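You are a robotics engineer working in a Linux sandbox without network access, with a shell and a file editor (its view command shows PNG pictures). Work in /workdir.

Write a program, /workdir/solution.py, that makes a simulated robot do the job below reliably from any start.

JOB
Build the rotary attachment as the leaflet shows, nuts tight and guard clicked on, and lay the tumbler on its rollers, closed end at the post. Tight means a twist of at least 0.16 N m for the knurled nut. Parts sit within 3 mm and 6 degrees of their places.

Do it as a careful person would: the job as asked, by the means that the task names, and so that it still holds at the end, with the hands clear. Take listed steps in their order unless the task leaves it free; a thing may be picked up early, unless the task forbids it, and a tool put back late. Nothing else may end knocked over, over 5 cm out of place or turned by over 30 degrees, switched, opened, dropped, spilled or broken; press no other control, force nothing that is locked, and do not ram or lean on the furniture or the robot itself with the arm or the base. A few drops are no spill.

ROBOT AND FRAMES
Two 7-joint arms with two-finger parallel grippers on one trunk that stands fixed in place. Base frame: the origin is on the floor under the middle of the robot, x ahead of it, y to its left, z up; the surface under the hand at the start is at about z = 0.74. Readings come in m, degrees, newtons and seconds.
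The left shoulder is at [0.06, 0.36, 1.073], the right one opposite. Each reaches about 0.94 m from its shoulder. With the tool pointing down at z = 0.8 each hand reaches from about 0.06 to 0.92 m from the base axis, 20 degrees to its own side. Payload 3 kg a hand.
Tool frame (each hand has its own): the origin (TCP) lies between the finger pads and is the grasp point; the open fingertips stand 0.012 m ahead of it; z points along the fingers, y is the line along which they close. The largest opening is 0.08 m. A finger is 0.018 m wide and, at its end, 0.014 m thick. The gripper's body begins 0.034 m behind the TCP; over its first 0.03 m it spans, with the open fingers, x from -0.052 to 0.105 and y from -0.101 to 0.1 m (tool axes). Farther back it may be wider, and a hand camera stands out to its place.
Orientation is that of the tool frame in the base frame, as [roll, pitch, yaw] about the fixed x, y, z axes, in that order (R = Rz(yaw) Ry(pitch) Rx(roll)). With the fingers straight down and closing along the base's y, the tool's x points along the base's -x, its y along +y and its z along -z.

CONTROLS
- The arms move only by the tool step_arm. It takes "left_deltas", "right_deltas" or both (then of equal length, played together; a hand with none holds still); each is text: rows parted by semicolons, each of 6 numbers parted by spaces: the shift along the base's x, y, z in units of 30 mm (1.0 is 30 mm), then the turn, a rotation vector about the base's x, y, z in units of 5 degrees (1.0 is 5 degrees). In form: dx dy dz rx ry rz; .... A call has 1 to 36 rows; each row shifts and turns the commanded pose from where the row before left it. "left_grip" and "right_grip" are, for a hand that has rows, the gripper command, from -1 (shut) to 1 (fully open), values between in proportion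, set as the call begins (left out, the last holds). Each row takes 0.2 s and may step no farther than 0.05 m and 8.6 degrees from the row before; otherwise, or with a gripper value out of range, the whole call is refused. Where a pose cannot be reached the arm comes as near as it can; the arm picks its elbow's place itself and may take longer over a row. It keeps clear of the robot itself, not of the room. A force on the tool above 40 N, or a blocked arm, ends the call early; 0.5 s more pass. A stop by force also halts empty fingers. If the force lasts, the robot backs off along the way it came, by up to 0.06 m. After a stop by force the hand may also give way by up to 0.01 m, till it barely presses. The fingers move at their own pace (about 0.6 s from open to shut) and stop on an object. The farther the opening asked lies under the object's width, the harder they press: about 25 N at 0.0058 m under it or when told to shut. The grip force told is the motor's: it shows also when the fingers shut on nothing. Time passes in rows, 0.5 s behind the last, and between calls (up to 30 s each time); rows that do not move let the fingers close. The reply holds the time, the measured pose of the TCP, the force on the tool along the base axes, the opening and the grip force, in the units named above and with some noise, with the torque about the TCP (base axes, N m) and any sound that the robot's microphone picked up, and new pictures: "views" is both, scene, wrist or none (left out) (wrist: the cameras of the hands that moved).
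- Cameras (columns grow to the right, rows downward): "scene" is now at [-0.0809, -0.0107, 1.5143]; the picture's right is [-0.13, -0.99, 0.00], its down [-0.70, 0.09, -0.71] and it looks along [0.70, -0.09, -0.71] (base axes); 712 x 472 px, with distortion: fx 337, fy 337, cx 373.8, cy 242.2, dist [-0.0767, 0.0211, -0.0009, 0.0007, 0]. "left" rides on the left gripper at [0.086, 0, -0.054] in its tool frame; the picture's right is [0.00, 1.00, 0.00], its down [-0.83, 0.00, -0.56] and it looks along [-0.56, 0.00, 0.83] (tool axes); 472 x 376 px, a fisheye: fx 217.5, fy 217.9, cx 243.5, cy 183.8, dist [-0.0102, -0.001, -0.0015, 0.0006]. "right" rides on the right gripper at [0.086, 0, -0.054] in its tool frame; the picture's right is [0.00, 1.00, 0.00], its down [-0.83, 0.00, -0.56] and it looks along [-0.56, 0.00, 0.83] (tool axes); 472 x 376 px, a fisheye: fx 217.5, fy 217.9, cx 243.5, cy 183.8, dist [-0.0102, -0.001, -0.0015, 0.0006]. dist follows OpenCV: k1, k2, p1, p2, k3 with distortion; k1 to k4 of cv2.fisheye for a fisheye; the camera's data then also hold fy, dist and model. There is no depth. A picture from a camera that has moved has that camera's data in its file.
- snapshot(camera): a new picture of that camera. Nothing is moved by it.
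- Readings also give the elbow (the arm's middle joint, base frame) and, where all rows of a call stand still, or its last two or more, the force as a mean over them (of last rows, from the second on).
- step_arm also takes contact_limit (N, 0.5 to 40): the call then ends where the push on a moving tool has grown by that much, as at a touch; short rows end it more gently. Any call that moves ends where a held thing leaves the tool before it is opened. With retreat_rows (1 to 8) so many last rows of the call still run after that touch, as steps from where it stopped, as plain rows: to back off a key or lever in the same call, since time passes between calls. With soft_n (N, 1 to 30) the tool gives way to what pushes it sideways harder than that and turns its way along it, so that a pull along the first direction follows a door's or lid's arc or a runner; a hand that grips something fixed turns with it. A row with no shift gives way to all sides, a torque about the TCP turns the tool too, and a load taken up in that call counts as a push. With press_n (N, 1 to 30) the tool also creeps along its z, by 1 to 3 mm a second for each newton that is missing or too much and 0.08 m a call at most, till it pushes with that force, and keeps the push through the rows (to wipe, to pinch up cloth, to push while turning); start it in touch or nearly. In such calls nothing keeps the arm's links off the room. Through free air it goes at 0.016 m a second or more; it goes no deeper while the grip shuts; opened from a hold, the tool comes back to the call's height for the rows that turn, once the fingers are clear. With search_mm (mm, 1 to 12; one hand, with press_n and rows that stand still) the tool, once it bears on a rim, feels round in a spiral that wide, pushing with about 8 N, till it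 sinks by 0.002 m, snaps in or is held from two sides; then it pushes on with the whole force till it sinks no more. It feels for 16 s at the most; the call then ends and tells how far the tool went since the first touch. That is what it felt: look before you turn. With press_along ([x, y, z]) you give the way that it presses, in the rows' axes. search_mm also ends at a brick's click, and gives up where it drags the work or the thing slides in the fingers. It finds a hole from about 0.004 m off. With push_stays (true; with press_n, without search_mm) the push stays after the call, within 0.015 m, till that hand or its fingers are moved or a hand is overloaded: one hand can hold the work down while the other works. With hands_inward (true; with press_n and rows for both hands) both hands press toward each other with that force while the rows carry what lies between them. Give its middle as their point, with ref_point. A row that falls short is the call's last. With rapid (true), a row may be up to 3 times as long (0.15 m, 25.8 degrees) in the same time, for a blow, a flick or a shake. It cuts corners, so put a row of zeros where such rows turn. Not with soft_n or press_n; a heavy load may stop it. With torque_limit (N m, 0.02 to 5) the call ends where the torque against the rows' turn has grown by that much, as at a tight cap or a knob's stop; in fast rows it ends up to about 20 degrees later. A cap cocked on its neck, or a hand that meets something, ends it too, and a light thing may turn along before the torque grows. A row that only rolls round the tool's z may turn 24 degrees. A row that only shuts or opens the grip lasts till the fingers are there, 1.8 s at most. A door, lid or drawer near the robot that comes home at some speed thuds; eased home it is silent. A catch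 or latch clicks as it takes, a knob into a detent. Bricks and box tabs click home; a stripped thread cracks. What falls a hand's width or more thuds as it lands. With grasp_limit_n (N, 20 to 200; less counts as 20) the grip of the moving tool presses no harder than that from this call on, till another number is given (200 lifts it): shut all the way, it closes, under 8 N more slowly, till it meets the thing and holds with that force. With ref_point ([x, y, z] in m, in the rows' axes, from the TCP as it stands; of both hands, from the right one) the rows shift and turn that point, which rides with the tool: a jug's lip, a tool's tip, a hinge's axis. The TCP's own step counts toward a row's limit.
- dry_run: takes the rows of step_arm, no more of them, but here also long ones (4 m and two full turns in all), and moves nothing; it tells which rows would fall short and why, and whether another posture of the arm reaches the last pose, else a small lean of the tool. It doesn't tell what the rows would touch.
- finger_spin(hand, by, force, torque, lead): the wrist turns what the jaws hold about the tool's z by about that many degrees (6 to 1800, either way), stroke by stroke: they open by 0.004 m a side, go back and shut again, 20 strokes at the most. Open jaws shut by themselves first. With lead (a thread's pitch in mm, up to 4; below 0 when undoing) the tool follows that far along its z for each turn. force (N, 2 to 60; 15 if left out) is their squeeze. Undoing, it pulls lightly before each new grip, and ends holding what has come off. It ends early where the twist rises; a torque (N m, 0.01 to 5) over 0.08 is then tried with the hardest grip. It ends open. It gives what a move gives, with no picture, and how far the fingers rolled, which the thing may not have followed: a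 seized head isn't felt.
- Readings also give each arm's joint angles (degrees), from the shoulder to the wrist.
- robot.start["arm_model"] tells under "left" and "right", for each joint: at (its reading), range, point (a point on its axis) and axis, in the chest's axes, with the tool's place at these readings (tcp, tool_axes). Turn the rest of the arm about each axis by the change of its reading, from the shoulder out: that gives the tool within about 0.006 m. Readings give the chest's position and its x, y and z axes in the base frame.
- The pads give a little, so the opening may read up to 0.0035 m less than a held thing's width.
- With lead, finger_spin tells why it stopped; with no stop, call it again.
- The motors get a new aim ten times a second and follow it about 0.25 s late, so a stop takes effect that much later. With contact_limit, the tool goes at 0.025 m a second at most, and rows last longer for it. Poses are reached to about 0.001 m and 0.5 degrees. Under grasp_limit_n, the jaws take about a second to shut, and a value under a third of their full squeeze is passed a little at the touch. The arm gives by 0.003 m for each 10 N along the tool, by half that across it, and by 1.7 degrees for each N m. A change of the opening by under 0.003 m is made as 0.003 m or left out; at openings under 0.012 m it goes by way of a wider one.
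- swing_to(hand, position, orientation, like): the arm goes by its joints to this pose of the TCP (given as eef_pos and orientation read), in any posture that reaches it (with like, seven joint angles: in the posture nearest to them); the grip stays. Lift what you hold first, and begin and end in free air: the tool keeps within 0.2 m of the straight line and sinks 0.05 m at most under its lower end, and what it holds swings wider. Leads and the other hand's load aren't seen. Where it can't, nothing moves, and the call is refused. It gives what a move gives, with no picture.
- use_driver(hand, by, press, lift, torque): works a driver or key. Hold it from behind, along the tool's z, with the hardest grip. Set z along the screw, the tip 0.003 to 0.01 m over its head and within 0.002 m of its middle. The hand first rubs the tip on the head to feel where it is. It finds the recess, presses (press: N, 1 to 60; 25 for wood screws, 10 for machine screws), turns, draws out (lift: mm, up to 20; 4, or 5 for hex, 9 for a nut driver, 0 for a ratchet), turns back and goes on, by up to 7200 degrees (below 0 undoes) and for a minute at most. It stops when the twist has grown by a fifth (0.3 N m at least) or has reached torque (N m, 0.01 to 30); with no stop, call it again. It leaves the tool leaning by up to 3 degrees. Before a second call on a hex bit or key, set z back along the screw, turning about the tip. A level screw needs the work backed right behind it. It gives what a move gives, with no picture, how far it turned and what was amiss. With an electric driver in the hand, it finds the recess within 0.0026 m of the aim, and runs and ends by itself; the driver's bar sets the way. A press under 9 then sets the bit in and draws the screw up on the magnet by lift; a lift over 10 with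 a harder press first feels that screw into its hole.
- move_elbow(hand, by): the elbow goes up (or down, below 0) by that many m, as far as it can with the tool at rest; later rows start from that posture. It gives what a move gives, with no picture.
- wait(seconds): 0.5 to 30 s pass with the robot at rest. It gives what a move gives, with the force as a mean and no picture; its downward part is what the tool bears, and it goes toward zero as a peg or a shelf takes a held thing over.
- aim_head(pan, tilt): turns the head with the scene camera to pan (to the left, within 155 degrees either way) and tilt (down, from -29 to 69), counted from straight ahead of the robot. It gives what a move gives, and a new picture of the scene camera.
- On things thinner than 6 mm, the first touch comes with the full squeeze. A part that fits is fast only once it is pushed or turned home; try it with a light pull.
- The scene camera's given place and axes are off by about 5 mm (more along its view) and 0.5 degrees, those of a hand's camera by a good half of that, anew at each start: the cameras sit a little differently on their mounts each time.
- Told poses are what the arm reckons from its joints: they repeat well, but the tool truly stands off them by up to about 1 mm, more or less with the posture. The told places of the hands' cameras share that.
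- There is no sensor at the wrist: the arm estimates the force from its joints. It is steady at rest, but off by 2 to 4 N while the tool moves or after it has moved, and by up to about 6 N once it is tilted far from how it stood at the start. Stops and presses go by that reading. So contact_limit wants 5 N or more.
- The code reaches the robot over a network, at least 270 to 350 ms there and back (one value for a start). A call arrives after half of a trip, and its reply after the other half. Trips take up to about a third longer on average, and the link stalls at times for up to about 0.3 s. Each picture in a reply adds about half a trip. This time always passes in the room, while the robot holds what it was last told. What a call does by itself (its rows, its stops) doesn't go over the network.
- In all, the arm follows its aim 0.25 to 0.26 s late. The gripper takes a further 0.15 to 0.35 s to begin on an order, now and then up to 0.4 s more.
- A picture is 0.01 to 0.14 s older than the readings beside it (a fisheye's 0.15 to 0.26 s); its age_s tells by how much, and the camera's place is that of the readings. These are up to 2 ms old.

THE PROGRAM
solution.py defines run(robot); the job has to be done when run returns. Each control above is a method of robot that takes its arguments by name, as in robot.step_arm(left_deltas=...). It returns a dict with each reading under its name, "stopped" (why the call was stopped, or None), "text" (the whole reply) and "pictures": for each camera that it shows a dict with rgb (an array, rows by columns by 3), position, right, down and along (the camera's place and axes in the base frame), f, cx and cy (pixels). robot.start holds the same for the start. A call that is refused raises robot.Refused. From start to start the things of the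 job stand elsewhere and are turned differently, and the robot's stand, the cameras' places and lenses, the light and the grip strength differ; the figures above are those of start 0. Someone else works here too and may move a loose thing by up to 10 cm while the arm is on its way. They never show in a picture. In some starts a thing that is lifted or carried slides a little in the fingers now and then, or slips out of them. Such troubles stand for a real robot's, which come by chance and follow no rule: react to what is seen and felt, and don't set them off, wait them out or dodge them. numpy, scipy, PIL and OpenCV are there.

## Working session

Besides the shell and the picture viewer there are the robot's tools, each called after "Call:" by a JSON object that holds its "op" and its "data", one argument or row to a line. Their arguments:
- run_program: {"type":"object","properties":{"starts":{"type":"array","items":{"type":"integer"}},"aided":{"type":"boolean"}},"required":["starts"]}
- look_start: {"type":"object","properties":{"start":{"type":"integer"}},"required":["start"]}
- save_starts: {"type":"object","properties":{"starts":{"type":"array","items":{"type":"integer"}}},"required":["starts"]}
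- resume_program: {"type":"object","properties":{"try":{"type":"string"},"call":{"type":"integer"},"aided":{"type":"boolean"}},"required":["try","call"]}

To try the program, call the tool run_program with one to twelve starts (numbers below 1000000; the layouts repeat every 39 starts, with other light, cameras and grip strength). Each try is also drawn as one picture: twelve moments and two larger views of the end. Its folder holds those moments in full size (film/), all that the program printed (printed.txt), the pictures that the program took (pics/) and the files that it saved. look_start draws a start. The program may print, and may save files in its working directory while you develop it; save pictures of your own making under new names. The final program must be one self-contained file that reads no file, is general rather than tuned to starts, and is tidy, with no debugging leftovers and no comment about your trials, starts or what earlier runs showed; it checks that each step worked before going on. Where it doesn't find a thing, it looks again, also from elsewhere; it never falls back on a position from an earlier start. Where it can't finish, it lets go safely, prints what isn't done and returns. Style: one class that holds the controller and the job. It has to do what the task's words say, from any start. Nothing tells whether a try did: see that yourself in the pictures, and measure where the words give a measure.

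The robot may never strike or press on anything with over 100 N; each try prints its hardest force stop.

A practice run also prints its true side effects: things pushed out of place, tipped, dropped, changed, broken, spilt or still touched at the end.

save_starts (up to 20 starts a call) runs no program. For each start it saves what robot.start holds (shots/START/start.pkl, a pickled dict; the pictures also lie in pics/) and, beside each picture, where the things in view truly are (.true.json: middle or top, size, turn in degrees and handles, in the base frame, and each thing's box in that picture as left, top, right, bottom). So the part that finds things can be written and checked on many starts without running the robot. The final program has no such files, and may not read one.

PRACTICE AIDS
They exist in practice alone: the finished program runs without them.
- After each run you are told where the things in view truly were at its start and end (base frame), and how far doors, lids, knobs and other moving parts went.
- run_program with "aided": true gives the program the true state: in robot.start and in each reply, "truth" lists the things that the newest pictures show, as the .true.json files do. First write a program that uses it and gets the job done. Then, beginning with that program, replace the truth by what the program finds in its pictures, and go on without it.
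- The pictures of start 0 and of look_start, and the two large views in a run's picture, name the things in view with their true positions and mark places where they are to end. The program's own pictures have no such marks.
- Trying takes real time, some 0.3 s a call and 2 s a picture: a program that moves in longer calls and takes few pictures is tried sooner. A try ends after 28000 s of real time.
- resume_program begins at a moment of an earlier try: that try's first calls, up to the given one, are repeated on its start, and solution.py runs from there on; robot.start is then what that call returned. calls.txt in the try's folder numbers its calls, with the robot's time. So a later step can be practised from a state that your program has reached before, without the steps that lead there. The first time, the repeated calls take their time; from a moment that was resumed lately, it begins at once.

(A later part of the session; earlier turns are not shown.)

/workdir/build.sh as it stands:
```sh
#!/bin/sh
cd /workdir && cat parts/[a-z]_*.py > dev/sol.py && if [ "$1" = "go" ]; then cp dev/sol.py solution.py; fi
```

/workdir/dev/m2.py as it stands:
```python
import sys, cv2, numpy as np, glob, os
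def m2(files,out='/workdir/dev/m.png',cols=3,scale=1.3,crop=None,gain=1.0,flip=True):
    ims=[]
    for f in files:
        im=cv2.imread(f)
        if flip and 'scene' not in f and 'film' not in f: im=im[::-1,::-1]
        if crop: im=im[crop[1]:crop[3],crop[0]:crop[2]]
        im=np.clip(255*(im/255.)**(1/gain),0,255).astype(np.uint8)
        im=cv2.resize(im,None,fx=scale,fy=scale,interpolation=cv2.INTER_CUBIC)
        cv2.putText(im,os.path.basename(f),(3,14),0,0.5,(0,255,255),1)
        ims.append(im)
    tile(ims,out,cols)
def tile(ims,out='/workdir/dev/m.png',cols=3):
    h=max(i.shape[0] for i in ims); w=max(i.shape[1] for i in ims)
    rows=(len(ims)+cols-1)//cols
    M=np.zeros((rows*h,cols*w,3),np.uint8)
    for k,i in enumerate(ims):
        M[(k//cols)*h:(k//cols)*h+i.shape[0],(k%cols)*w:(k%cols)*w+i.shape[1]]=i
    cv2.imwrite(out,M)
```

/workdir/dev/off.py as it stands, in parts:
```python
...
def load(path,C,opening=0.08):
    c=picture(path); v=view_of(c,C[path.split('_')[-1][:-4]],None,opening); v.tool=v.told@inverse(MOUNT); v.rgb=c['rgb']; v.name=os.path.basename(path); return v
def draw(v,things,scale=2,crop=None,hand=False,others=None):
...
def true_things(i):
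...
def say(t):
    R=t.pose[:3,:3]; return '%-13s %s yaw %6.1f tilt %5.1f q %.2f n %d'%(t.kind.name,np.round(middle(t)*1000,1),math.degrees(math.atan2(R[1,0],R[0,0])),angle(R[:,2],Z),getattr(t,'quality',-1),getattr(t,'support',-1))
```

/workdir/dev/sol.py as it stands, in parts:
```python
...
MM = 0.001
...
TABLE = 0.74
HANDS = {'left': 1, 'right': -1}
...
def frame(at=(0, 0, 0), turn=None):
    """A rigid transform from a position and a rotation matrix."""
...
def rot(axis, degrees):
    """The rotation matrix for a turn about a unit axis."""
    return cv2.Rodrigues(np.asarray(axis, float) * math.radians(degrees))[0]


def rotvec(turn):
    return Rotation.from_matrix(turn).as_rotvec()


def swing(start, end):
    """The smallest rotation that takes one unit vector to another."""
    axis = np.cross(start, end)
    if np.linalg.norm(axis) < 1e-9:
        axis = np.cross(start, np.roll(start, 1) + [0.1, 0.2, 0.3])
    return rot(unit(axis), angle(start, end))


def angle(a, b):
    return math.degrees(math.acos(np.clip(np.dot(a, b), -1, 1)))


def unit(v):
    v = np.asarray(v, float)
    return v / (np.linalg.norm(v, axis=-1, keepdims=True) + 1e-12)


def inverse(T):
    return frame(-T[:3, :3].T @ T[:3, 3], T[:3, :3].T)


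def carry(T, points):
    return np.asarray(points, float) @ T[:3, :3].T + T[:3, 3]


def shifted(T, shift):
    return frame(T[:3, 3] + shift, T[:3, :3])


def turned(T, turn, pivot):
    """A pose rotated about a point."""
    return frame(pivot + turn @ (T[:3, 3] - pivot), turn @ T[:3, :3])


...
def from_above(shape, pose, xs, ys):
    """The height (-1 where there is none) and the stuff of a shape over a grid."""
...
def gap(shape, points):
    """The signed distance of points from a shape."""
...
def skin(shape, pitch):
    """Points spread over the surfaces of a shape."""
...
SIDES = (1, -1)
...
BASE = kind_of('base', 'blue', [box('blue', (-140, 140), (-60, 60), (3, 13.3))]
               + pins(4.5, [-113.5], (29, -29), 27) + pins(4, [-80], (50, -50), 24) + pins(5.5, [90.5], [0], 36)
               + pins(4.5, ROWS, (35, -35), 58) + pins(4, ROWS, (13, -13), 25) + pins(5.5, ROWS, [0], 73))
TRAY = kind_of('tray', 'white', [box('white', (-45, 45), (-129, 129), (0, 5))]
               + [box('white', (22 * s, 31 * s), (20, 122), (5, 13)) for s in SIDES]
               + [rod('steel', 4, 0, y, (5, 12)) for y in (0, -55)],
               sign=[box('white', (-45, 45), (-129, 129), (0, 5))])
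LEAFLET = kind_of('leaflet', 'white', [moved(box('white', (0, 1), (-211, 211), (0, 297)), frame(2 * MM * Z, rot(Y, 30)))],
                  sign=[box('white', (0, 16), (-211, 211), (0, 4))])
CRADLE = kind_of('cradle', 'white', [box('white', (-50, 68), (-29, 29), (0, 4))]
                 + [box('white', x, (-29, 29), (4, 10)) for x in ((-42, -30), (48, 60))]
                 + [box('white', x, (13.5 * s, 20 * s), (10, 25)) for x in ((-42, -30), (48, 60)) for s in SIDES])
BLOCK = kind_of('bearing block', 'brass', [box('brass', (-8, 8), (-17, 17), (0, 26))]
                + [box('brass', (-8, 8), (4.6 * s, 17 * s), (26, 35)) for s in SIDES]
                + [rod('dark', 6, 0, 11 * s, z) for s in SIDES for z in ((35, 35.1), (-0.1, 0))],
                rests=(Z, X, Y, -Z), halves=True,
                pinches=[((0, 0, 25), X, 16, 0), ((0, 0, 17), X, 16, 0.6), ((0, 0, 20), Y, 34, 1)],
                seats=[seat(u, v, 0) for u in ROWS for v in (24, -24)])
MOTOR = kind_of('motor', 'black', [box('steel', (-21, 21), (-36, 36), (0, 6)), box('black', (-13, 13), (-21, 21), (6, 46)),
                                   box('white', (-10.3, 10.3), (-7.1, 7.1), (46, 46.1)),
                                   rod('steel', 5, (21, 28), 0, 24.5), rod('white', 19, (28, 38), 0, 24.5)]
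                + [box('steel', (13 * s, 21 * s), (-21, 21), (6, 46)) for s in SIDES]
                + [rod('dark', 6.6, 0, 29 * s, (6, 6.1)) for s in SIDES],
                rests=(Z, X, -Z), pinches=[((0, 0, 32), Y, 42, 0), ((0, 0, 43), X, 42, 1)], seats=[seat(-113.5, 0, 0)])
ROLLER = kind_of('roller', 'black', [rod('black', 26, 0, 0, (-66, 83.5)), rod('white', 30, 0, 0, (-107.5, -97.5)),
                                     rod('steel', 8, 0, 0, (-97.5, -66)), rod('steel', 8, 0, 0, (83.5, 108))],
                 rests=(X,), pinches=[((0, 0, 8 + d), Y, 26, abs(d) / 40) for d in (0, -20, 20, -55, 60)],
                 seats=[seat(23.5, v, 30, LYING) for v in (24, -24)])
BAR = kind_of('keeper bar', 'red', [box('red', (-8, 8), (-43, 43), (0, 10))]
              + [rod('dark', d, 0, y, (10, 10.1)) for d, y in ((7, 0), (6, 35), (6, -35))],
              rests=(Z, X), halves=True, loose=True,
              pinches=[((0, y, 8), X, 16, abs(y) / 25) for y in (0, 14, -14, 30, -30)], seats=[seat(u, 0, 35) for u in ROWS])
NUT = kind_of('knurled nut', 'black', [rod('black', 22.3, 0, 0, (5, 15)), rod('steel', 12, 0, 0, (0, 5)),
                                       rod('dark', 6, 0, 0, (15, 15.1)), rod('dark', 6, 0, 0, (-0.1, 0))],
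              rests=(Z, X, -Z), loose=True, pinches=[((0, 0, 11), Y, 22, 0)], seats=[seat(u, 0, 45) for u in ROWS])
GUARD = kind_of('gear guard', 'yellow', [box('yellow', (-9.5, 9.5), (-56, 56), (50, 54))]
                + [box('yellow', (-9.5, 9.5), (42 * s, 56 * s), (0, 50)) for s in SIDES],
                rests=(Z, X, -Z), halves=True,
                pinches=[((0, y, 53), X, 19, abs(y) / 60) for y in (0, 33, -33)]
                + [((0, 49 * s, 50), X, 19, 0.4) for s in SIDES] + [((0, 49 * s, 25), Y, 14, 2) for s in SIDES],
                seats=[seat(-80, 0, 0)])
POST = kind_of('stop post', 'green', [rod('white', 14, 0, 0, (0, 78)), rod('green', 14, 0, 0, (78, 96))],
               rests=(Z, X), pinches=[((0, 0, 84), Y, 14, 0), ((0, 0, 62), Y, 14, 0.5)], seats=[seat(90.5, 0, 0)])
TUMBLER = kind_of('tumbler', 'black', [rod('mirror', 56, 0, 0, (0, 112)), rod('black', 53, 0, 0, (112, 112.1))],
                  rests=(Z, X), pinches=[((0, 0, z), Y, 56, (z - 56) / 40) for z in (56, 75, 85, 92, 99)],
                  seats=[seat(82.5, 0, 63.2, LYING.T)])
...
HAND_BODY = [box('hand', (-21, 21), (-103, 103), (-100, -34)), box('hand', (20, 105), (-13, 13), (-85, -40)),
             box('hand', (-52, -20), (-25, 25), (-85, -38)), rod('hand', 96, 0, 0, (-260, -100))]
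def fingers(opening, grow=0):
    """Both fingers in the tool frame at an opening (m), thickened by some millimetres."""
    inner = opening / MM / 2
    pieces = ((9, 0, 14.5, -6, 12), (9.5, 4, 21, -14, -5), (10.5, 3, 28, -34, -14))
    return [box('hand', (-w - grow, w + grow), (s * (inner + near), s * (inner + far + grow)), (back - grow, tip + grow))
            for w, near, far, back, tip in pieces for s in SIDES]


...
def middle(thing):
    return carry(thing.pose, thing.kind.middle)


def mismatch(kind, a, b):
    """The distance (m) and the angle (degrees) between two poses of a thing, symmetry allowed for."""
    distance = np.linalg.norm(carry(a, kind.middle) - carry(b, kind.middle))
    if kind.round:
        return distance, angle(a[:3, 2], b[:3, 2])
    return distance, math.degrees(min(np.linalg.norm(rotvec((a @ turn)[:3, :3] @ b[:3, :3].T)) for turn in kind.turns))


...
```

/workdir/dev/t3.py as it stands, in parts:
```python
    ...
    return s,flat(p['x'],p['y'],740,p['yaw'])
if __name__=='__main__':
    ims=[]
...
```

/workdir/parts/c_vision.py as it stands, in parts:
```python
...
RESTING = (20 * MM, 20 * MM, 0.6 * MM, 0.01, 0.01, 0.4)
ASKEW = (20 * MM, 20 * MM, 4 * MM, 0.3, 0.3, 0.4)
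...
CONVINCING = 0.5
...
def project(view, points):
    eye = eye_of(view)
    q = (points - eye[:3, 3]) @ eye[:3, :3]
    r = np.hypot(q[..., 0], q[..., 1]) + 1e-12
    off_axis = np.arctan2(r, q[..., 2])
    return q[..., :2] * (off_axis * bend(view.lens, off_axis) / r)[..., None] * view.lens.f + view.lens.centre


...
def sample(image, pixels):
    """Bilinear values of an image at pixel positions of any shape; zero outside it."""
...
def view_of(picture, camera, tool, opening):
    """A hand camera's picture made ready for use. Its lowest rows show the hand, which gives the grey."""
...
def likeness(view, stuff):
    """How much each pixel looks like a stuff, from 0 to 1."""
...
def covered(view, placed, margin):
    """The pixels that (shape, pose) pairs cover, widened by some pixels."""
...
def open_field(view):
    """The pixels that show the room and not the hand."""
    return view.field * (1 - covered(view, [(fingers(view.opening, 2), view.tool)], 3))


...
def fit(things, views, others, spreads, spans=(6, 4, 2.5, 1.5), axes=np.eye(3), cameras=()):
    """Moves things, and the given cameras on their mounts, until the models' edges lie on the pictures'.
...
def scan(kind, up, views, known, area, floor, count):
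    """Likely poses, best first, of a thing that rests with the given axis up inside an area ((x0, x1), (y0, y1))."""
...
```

```bash
cd /workdir
cat > parts/d_plan.py <<'EOF'
# ----------------------------------------------------------------------------- reach and clearance

DOWN = np.diag([-1.0, 1.0, -1.0])
REACH = 0.709
AREA = ((0.42, 1.04), (-0.54, 0.58))
MAP_CORNER, MAP_SIZE = np.array([0.3, -0.7]), (850, 1450)
PAD_CENTRE = 3 * MM
SPARE = {'pick': 10 * MM, 'put': 6 * MM}


def pointing(yaw, lean):
    """A tool orientation: straight down with the camera toward the robot, leaned forward, then turned."""
    return rot(Z, yaw) @ rot(Y, -lean) @ DOWN


def posture(hand, tools):
    """For tool poses: the wrist centres, their distance from the shoulder and the last joint's angle."""
    shoulder = np.array([0.06, 0.36 * HANDS[hand], 1.073])
    along = tools[..., :3, 2]
    flange = tools[..., :3, 3] - 0.21 * along
    backward = unit(shoulder - flange)
    forearm = backward + 0.5 * Z
    offset = unit(forearm - (forearm * along).sum(-1, keepdims=True) * along)
    wrist = flange + 0.088 * offset
    roll = np.degrees(np.arctan2((offset * tools[..., :3, 1]).sum(-1), (offset * tools[..., :3, 0]).sum(-1)))
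    return wrist, np.linalg.norm(wrist - shoulder, axis=-1), (roll * HANDS[hand] + 225) % 360 - 225


def blend(hand, a, b, count):
    """Poses from a to b that turn the way round which the last joint allows."""
    tilts, yaws = [], []
    for pose in (a, b):
        tilt = swing(-Z, pose[:3, 2])
        upright = tilt.T @ pose[:3, :3]
        yaw = math.degrees(math.atan2(-upright[0, 1], upright[1, 1]))
        heading = math.degrees(math.atan2(pose[1, 3] - 0.36 * HANDS[hand], pose[0, 3] - 0.06))
        expected = heading + posture(hand, pose)[2] * HANDS[hand]
        tilts.append(rotvec(tilt))
        yaws.append(expected + (yaw - expected + 180) % 360 - 180)
    turn = math.hypot(yaws[1] - yaws[0], math.degrees(np.linalg.norm(tilts[1] - tilts[0])))
    count = max(count, math.ceil(turn / 8), 1)
    return [frame(a[:3, 3] + t * (b[:3, 3] - a[:3, 3]),
                  cv2.Rodrigues(tilts[0] + t * (tilts[1] - tilts[0]))[0] @ rot(Z, yaws[0] + t * (yaws[1] - yaws[0])) @ DOWN)
            for t in np.arange(1, count + 1) / count]


def way_out(tool):
    """The direction nearest to straight up in which the pads slide along what they hold."""
    return unit(Z - tool[2, 1] * tool[:3, 1])


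def widened(heights, radius):
    return cv2.dilate(heights, cv2.getStructuringElement(cv2.MORPH_ELLIPSE, (2 * radius + 1,) * 2))


def terrain(things, strangers):
    """Height maps of the table with these things on it, widened by several margins."""
    heights = np.full(MAP_SIZE, TABLE, np.float32) if strangers is None else strangers.copy()
    for thing in things:
        points = (carry(thing.pose, thing.kind.skin)[:, :2] - MAP_CORNER) / MM
        low = np.clip(points.min(0).astype(int), 0, np.array(MAP_SIZE) - 1)
        high = np.clip(points.max(0).astype(int) + 2, low + 1, MAP_SIZE)
        key = np.round(thing.pose, 4).tobytes()
        if getattr(thing, 'relief', (None,))[0] != key:
            xs, ys = (MAP_CORNER[i] + np.arange(low[i], high[i]) * MM for i in (0, 1))
            thing.relief = key, low, from_above(thing.kind.shape, thing.pose, xs, ys)[0]
        _, (i, j), relief = thing.relief
        patch = heights[i:i + relief.shape[0], j:j + relief.shape[1]]
        np.maximum(patch, relief, out=patch)
    close, near = widened(heights, 2), widened(heights, 5)
    clear = widened(near, 7)
    return Record(bare=heights, close=close, near=near, clear=clear, far=cv2.dilate(clear, np.ones((85, 85))))


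def headroom(heights, points):
    """How far the lowest of each set of points stands above a height map."""
    i = np.clip((points[..., 0] - MAP_CORNER[0]) / MM + 0.5, 0, MAP_SIZE[0] - 1).astype(np.int32)
    j = np.clip((points[..., 1] - MAP_CORNER[1]) / MM + 0.5, 0, MAP_SIZE[1] - 1).astype(np.int32)
    return (points[..., 2] - heights[i, j]).min(-1)


def spread_over(poses, points):
    """Points carried by each of many poses."""
    poses = np.asarray(poses, np.float32)
    return points.astype(np.float32) @ poses[:, :3, :3].transpose(0, 2, 1) + poses[:, None, :3, 3]


@lru_cache(None)
def hand_points(opening_mm):
    """Points on the fingers at an opening, and points on the rest of the hand."""
    body = np.vstack([skin(HAND_BODY[:-1], 10 * MM), skin(HAND_BODY[-1:], 18 * MM)])
    return skin(fingers(opening_mm * MM), 5.5 * MM), body[gap(HAND_BODY, body) > -MM]


def rate(hand, tools, opening, ground):
    """A cost for each tool pose; infinite where the arm cannot take it or the hand would touch something."""
    wrist, stretch, roll = posture(hand, tools)
    lean = np.degrees(np.arccos(np.clip(-tools[:, 2, 2], -1, 1)))
    cost = (lean / 30) ** 2 + (np.maximum(stretch - 0.68, 0) / 0.02) ** 2 + ((roll + 40) / 190) ** 4
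    able = (stretch < REACH) & (stretch > 0.3) & (roll > -198) & (roll < 108) & (lean < 68)
    able &= headroom(ground.far, wrist[:, None]) > 0.06
    rows = np.nonzero(able)[0]
    tips, body = hand_points(round(opening / MM))
    tips = spread_over(tools[rows], tips)
    keep = headroom(ground.close, tips) > 0.8 * MM
    rows, tips = rows[keep], tips[keep]
    body = spread_over(tools[rows], body)
    result = np.full(len(tools), np.inf)
    result[rows] = (cost[rows] + 0.7 * (headroom(ground.near, tips) < 2 * MM) + 0.2 * (headroom(ground.clear, tips) < 2 * MM)
                    + np.clip(1 - headroom(ground.clear, body) / (12 * MM), 0, 1.5))
    result[rows[headroom(ground.near, body) < 2.5 * MM]] = np.inf
    return result


def grasps_of(kind):
    """The ways to hold a kind of thing: tool poses in its frame, with the widths and costs."""
    if not hasattr(kind, 'grasps'):
        pad = np.array([(x, 0, z) for x in range(-7, 8, 2) for z in range(-4, 11, 2)]) * MM
        found = []
        for (point, axis, width, cost), sign in itertools.product(kind.pinches, (1,) if kind.round else SIDES):
            tips, body = hand_points(width + 6)
            for lean, back in itertools.product(np.arange(-180, 180, 7.5), (0, 3, 6, 9)):
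                along = rot(axis, lean) @ -Z
                tool = frame(np.array(point) * MM - (PAD_CENTRE + back * MM) * along,
                             np.array([np.cross(sign * axis, along), sign * axis, along]).T)
                touch = (gap(kind.shape, carry(tool, pad + width * MM / 2 * Y)) < 0.5 * MM).mean()
                if (touch > 0.14 and gap(kind.shape, carry(tool, body[body[:, 2] > -0.09])).min() > 3 * MM
                        and gap(kind.shape, carry(tool, tips)).min() > 1.5 * MM):
                    found.append((tool, width * MM, cost + back / 8 + (0.12 / touch) ** 2))
        kind.grasps = Record(**dict(zip(('tool', 'width', 'cost'), map(np.array, zip(*found)))))
    return kind.grasps


def alike(kind, pose):
    """The poses in which a thing looks the same as in this one."""
    if not kind.round:
        return pose @ kind.turns
    level = math.degrees(math.atan2(pose[2, 1], pose[2, 0])) if abs(pose[2, 2]) < 0.995 else 0
    return np.array([pose @ frame(turn=rot(Z, level + a)) for a in np.arange(0, 360, 15 if abs(pose[2, 2]) > 0.5 else 5)])


def holds(hand, kind, poses, grips, widths, spare, ground, slant=8):
    """For each pose of a thing and each grip on it: the least cost and the tool pose that has it."""
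    costs = np.full((len(poses), len(grips)), np.inf)
    tools = np.zeros(costs.shape + (4, 4))
    for row, pose in enumerate(poses):
        options = alike(kind, pose)[None] @ grips[:, None]
        tilt = np.degrees(np.arcsin(np.clip(np.abs(options[..., 2, 1]), 0, 1)))
        cost = np.full(tilt.shape, np.inf)
        for width in np.unique(widths):
            chosen = (widths == width)[:, None] & (tilt < slant) & (options[..., 2, 2] < -0.35)
            if chosen.any():
                cost[chosen] = rate(hand, options[chosen], min(width + spare, 0.08), ground) + tilt[chosen] / 15
        costs[row], tools[row] = cost.min(1), options[np.arange(len(grips)), cost.argmin(1)]
    return costs, tools


def survey_table(views, things):
    """Where the table top is bare, and the heights of unknown things on it, carved from several views."""
    cell = 4
    xs, ys = (MAP_CORNER[i] + (np.arange(math.ceil(MAP_SIZE[i] / cell)) + 0.5) * cell * MM for i in (0, 1))
    grid = np.stack(np.meshgrid(xs, ys, [TABLE], indexing='ij'), -1)[:, :, 0]
    layers = []
    for view in views:
        known = covered(view, [(t.kind.shape, t.pose) for t in things], 3)
        tape = likeness(view, 'yellow') > 0.3
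        floor = np.maximum(likeness(view, 'table'), likeness(view, 'bench')) > 0.4
        layers.append(np.dstack([open_field(view), floor * (1 - known), np.maximum(floor | tape, known)]).astype(np.float32))

    def votes(points):
        seen = np.array([sample(layer, project(view, points)) > 0.5 for view, layer in zip(views, layers)])
        near = np.array([np.linalg.norm(points - view.told[:3, 3], axis=-1) < 0.55 for view in views])
        return (seen & seen[..., :1] & near[..., None]).sum(0)

    count = votes(grid)
    bare = cv2.morphologyEx((count[..., 1] > 0.6 * count[..., 0]).astype(np.uint8), cv2.MORPH_OPEN, np.ones((3, 3)))
    top = np.zeros(bare.shape, np.uint8)
    if bare.any():
        cv2.fillConvexPoly(top, cv2.convexHull(cv2.findNonZero(bare)), 1)
    standing = cv2.morphologyEx(top * (count[..., 0] > 1) * (count[..., 2] == 0), cv2.MORPH_OPEN, np.ones((2, 2))) > 0
    heights = np.full(bare.shape, TABLE, np.float32)
    for level in np.arange(1, 20) * 0.01:
        heights[standing] = TABLE + level
        above = votes(grid[standing] + level * Z)
        standing[standing] = (above[:, 0] > 0) & (above[:, 2] == 0)
    full = [np.kron(layer, np.ones((cell, cell), layer.dtype))[:MAP_SIZE[0], :MAP_SIZE[1]].copy()
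            for layer in (cv2.erode(top, np.ones((7, 7))), heights)]
    return full[0] > 0, full[1]


EOF
cat > parts/e_job.py <<'EOF'
# ----------------------------------------------------------------------------------------- the job

CAMERA_ON_TOOL = np.array([0.086, 0, -0.054]), unit([-0.56, 0, 0.83])
IN_HAND = (3 * MM, 0.3 * MM, 3 * MM, 0.008, 0.12, 0.008)
ON_PINS = (0.5 * MM, 0.5 * MM, 4 * MM, 0.03, 0.03, 0.02)
NEAR_HAND = (20 * MM, 20 * MM, 0.5 * MM, 0.002, 0.002, 0.4)
NUT_TWIST = 0.16


class Trouble(Exception):
    """A step did not work out."""


class RotaryBuilder:
    """Drives the two arms through the leaflet's steps."""

    def __init__(self, robot):
        self.robot = robot
        self.reply = robot.start
        self.cameras = {hand: Record(error=np.eye(4)) for hand in HANDS}
        self.things = []
        self.base = None
        self.table_top = None
        self.strangers = None
        self.working = None
        self.held = None
        self.undone = []

    def note(self, text):
        print(f'{self.reply["clock"]:6.1f} s  {text}')

    # Moving

    def tool(self, hand):
        turn = Rotation.from_euler('xyz', self.reply[f'{hand}_orientation'], degrees=True)
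        return frame(self.reply[f'{hand}_eef_pos'], turn.as_matrix())

    def opening(self, hand):
        return self.reply[f'{hand}_width']

    def play(self, hand, poses, opening=None, look=False, **options):
        """Steps a hand through poses, a row each. Tells whether it got through without a stop."""
        path = [self.tool(hand)] + list(poses) + [poses[-1]] * look
        rows = [np.r_[(b[:3, 3] - a[:3, 3]) / 0.03, np.degrees(rotvec(b[:3, :3] @ a[:3, :3].T)) / 5]
                for a, b in zip(path, path[1:])]
        if opening is not None:
            options[f'{hand}_grip'] = float(np.clip(opening / 0.04 - 1, -1, 1))
        for first in range(0, len(rows), 36):
            text = ';'.join(' '.join(f'{v:.4f}' for v in row) for row in rows[first:first + 36])
            if look and first + 36 >= len(rows):
                options['views'] = 'wrist'
            self.reply = self.robot.step_arm(**{f'{hand}_deltas': text}, **options)
            if self.reply['stopped']:
                return False
        return True

    def line(self, hand, start, end, pace=0.045):
        return blend(hand, start, end, math.ceil(np.linalg.norm(end[:3, 3] - start[:3, 3]) / pace))

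    def move(self, hand, pose, pace=0.045, **options):
        return self.play(hand, self.line(hand, self.tool(hand), pose, pace), **options)

    def grip(self, hand, opening, rows=1):
        self.play(hand, [self.tool(hand)] * rows, opening)

    def home_in(self, hand, pose, pace=0.01):
        """Moves to a pose nearby and takes out what the joints' friction leaves of the way."""
        for _ in range(3):
            if not self.move(hand, pose, pace):
                return False
            if np.linalg.norm(self.tool(hand)[:2, 3] - pose[:2, 3]) < 0.6 * MM:
                break
        return True

    def ground(self, without=None, strangers=True):
        things = [thing for thing in self.things if thing is not without and thing is not self.held]
        return terrain(things, self.strangers if strangers else None)

    def travel(self, hand, goal, opening=None, look=False):
        """Takes a hand up, over everything on the way, and down to a pose."""
        if self.working not in (None, hand):
            self.park(self.working)
        self.working = hand
        start = self.tool(hand)
        points = np.vstack(hand_points(round(max(self.opening(hand), opening or 0) / MM)))
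        if self.held:
            points = np.vstack([points, carry(self.held.in_hand, self.held.kind.skin)])
        track = np.array([start] + self.line(hand, start, goal, 0.01))
        ground = self.ground()
        room = np.minimum(headroom(ground.clear, spread_over(track, points)) - 12 * MM,
                          headroom(ground.far, posture(hand, track)[0][:, None]) - 0.06)
        poses = []
        if np.linalg.norm(goal[:2, 3] - start[:2, 3]) > 0.012 or len(track) > 12 or angle(start[:3, 0], goal[:3, 0]) > 6:
            if room.min() < 0:
                level = (track[:, 2, 3] - room).max()
                poses = [shifted(pose, max(0, level - pose[2, 3]) * Z) for pose in (start, goal)]
        corners = [start] + poses + [goal]
        path = [pose for a, b in zip(corners, corners[1:]) if not np.allclose(a, b) for pose in self.line(hand, a, b)]
        if not self.play(hand, path or [goal], opening, look):
            raise Trouble(f'the {hand} hand was stopped on its way: {self.reply["stopped"]}')
        if np.linalg.norm(self.tool(hand)[:3, 3] - goal[:3, 3]) > 0.012:
            raise Trouble(f'the {hand} hand did not get to its place')

    def park(self, hand):
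        self.working = hand
        self.travel(hand, frame((0.42, 0.45 * HANDS[hand], 1.02), pointing(0, 0)))
        self.working = None

    # Looking

    def view(self, hand):
        """The newest picture of a hand's camera."""
        if hand not in (self.reply.get('pictures') or {}):
            self.reply = {**self.reply, **self.robot.snapshot(camera=hand)}
        return view_of(self.reply['pictures'][hand], self.cameras[hand], self.tool(hand), self.opening(hand))

    def look_at(self, hand, point, yaw, distance=0.28):
        """A view of a point, from as near to the asked side as the arm allows; None if it allows none."""
        ground, tools, costs = self.ground(), [], []
        for turn, lean, away in itertools.product(range(-90, 91, 15), (-15, 0, 15), (1, 1.2, 1.5)):
            R = pointing(yaw + turn, lean)
            tools.append(frame(point - R @ (CAMERA_ON_TOOL[0] + away * distance * CAMERA_ON_TOOL[1]), R))
            costs.append(abs(turn) / 25 + 6 * (away - 1))
        tools = np.array(tools)
        tools[:, 2, 3] = np.maximum(tools[:, 2, 3], TABLE + (0.06 if self.strangers is not None else 0.17))
        costs = np.array(costs) + rate(hand, tools - frame(0.025 * Z, np.zeros((3, 3))), 0.08, ground)
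        if not np.isfinite(costs.min()):
            return None
        self.travel(hand, tools[costs.argmin()], 0.08, look=True)
        return self.view(hand)

    def seek(self, kind, views, wanted, area=AREA, skip=None):
        """Up to so many things of a kind that these views show and that are not known yet, best first."""
        known = [thing for thing in self.things if thing is not skip]
        support = cv2.erode(terrain(known, None).bare, np.ones((7, 7)))
        eye = np.mean([view.told[:3, 3] for view in views], 0)
        found = []
        for up in kind.rests:
            guesses = scan(kind, up, views, known, area, TABLE + 6 * MM, wanted + 2)
            for score, guess in guesses:
                if score < 0.4 * guesses[0][0]:
                    break
                centre = carry(guess, kind.middle)
                rise = -headroom(support, carry(guess, kind.skin)) + (8 * MM if kind is ROLLER and not skip else 0)
                if abs(rise) < 0.012:
                    guess = shifted(guess, rise * (centre - eye) / (centre - eye)[2])
                same = len(kind.turns) == 2 or kind is LEAFLET or (kind.round and abs(up[2]) > 0.5)
                for flip in (0,) if same and abs(up[1]) + abs(up[0]) == 0 else (0, 180):
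                    thing = Record(kind=kind, pose=turned(guess, rot(Z, flip), carry(guess, kind.middle)), seated=False)
                    spreads = ASKEW if kind.loose or kind is ROLLER else RESTING
                    fit([thing], views, known, [spreads], spans=(10, 6, 4))
                    if thing.quality > 0.5 * CONVINCING:
                        fit([thing], views, known, [spreads], spans=(4, 2.5, 1.5))
                        found.append(thing)
            best = []
            for thing in sorted(found, key=lambda t: -t.quality):
                rivals = best + [other for other in known if other.kind is kind]
                if thing.quality > CONVINCING and all(gap(kind.shape, carry(inverse(other.pose), carry(thing.pose, kind.skin))).min() > -3 * MM
                                                      and mismatch(kind, other.pose, thing.pose)[0] > 0.012 for other in rivals):
                    best.append(thing)
            if len(best) >= wanted and not (kind.loose or skip):
                break
        return best[:wanted]

    def survey(self):
        """Finds the base, calibrates the hand cameras on it, and maps everything else on the table."""
        views = [self.view(hand) for hand in HANDS]
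        further = [(hand, np.array([x, 0.15 * side, TABLE])) for x in (0.75, 0.6, 0.9) for hand, side in HANDS.items()]
        while not (guesses := scan(BASE, Z, views, [], AREA, TABLE, 1)) or guesses[0][0] < 0.4:
            if not further:
                raise Trouble('the base was not found')
            views += filter(None, [self.look_at(*further.pop(0), 0, 0.4)])
        centre = guesses[0][1][:3, 3]
        stations = {'right': (((-0.02, -0.30), 0), ((-0.02, -0.12), 80), ((-0.12, -0.12), 40), ((-0.04, -0.05), -15)),
                    'left': (((0.04, 0.30), 0), ((-0.12, 0.30), 20), ((-0.10, 0.10), -85), ((-0.03, 0.08), 0))}
        views = [view for hand, stops in stations.items() for offset, yaw in stops
                 if (view := self.look_at(hand, centre + (*offset, 0), yaw))]
        self.map_table(views)
        return views

    def map_table(self, views):
        guess = scan(BASE, Z, views, [], AREA, TABLE, 1)[0][1]
        ways = [Record(kind=BASE, pose=guess @ frame(turn=rot(Z, flip)), seated=False) for flip in (0, 180)]
        for way in ways:
            fit([way], views, [], [RESTING], spans=(12, 8, 5, 3))
        self.base = max(ways, key=lambda way: way.quality)
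        self.things = [self.base]
        fit(self.things, views, [], [RESTING], spans=(8, 6, 4, 2.5, 1.5), cameras=list(self.cameras.values()))
        if self.base.quality < CONVINCING:
            raise Trouble('the base was not recognised')
        behind = (self.base.pose[0, 3] + 0.06, AREA[0][1] + 0.05), AREA[1]
        self.things += self.seek(LEAFLET, views, 1, behind)
        for kind in (TRAY, ROLLER, TUMBLER, MOTOR, GUARD, BAR, POST, BLOCK, NUT):
            self.things += self.seek(kind, views, len(kind.seats) or 1)
        for roller in self.loose(ROLLER):
            if roller.pose[2, 3] > TABLE + 0.019:
                yaw = math.degrees(math.atan2(roller.pose[1, 2], roller.pose[0, 2]))
                self.things.append(Record(kind=CRADLE, pose=frame((*roller.pose[:2, 3], TABLE), rot(Z, yaw)), seated=False))
        sure = [thing for thing in self.things if thing.kind in (BASE, TRAY, BLOCK, MOTOR, GUARD)]
        fit(sure, views, self.things, [RESTING] * len(sure), spans=(2.5, 1.5), cameras=list(self.cameras.values()))
        self.table_top, self.strangers = survey_table(views, self.things)

    def loose(self, kind):
        return [thing for thing in self.things if thing.kind is kind and not thing.seated]

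EOF
sed -i 's/^RESTING = .*/RESTING = (20 * MM, 20 * MM, 0.05 * MM, 0.0005, 0.0005, 0.4)/' parts/c_vision.py
./build.sh; cat > dev/u2.py <<'EOF'
from off import *
class Fake: start={'clock':0}
def report(b,i):
    T=true_things(i); used=set()
    for t in b.things:
        c=[(mismatch(t.kind,t.pose,u.pose),j) for j,u in enumerate(T) if u.kind is t.kind]
        if c:
            (d,a),j=min(c); used.add(j); print('  ',say(t),'| err',np.round((middle(t)-middle(T[j]))*1000,1),'%.0f deg'%a,'true tilt',T[j].tilt)
        else: print('  ',say(t))
    for j,u in enumerate(T):
        if j not in used: print('   MISSING',say(u))
if __name__=='__main__':
  for i in map(int,sys.argv[1:]):
    b=RotaryBuilder(Fake); V=[load(f,b.cameras) for f in sorted(glob.glob('/workdir/runs/009_start%d/pics/00[1-5]*t.png'%i))]
    t0=time.time(); b.map_table(V); print(i,'%.1f s'%(time.time()-t0),[np.r_[c.error[:3,3],rotvec(c.error[:3,:3])]*1000 for c in b.cameras.values()]); report(b,i)
  H=terrain(b.things,b.strangers).bare
  im=cv2.applyColorMap(np.clip((H-TABLE)*2000+30,0,255).astype(np.uint8),cv2.COLORMAP_TURBO); im[~b.table_top]//=2
  cv2.imwrite('m1.png',im[::-1,::-1])
  tile([draw(v,b.things,1.3,hand=True) for v in V[:6]],cols=3)
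EOF
cd dev && python u2.py 2
```

```text
2 14.1 s [array([ -2.38,  -3.88,   0.99,  -0.18,   2.72, -11.33]), array([-2.59, -4.07,  1.71, -3.32,  6.33,  3.55])]
   base          [801.   54.5 775.1] yaw  -96.2 tilt   0.0 q 0.61 n 4123 | err [-0.   0.5 -2.9] 0 deg true tilt 0
   leaflet       [968.   -4.5 868.9] yaw    0.3 tilt   0.0 q 0.73 n 996
   roller        [ 731.5 -249.2  760.6] yaw   -0.9 tilt  91.3 q 0.56 n 388 | err [-0.5  1.8 -2.4] 2 deg true tilt 90
   roller        [ 731.5 -308.1  760.3] yaw   -0.3 tilt  90.9 q 0.53 n 339 | err [-0.5  0.9 -2.7] 1 deg true tilt 90
   gear guard    [ 593.3 -191.4  767. ] yaw -172.8 tilt   0.0 q 0.54 n 606 | err [ 1.3  0.6 -0. ] 0 deg true tilt 0
   keeper bar    [645.1 146.2 755.1] yaw   93.6 tilt   2.6 q 0.72 n 674 | err [ 0.1 -0.8 -2.9] 3 deg true tilt 0
   keeper bar    [645.3  99.8 755.1] yaw   90.3 tilt   1.1 q 0.71 n 676 | err [ 0.3 -0.2 -2.9] 1 deg true tilt 0
   knurled nut   [661.2  51.1 749.6] yaw    0.9 tilt   8.6 q 0.59 n 243 | err [ 1.2  0.1 -2.9] 9 deg true tilt 0
   knurled nut   [595.  -44.6 746.7] yaw    3.2 tilt  44.3 q 0.57 n 201 | err [ 1.   0.4 -3.8] 8 deg true tilt 42
   cradle        [ 740.2 -249.3  752.5] yaw   -0.8 tilt   0.0 q -1.00 n -1
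   cradle        [ 740.2 -308.3  752.5] yaw   -1.1 tilt   0.0 q -1.00 n -1
   MISSING bearing block [629.  205.  757.5] yaw   73.0 tilt   0.0 q -1.00 n -1
   MISSING bearing block [741.  310.  757.5] yaw  -54.0 tilt   0.0 q -1.00 n -1
   MISSING bearing block [833.  244.  757.5] yaw  123.0 tilt   0.0 q -1.00 n -1
   MISSING bearing block [813.  303.  757.5] yaw  144.0 tilt   0.0 q -1.00 n -1
   MISSING motor         [638. 293. 763.] yaw  157.0 tilt   0.0 q -1.00 n -1
   MISSING stop post     [645. -60. 793.] yaw    0.0 tilt   0.0 q -1.00 n -1
   MISSING tumbler       [ 671. -171.  796.] yaw   29.0 tilt   0.0 q -1.00 n -1
```

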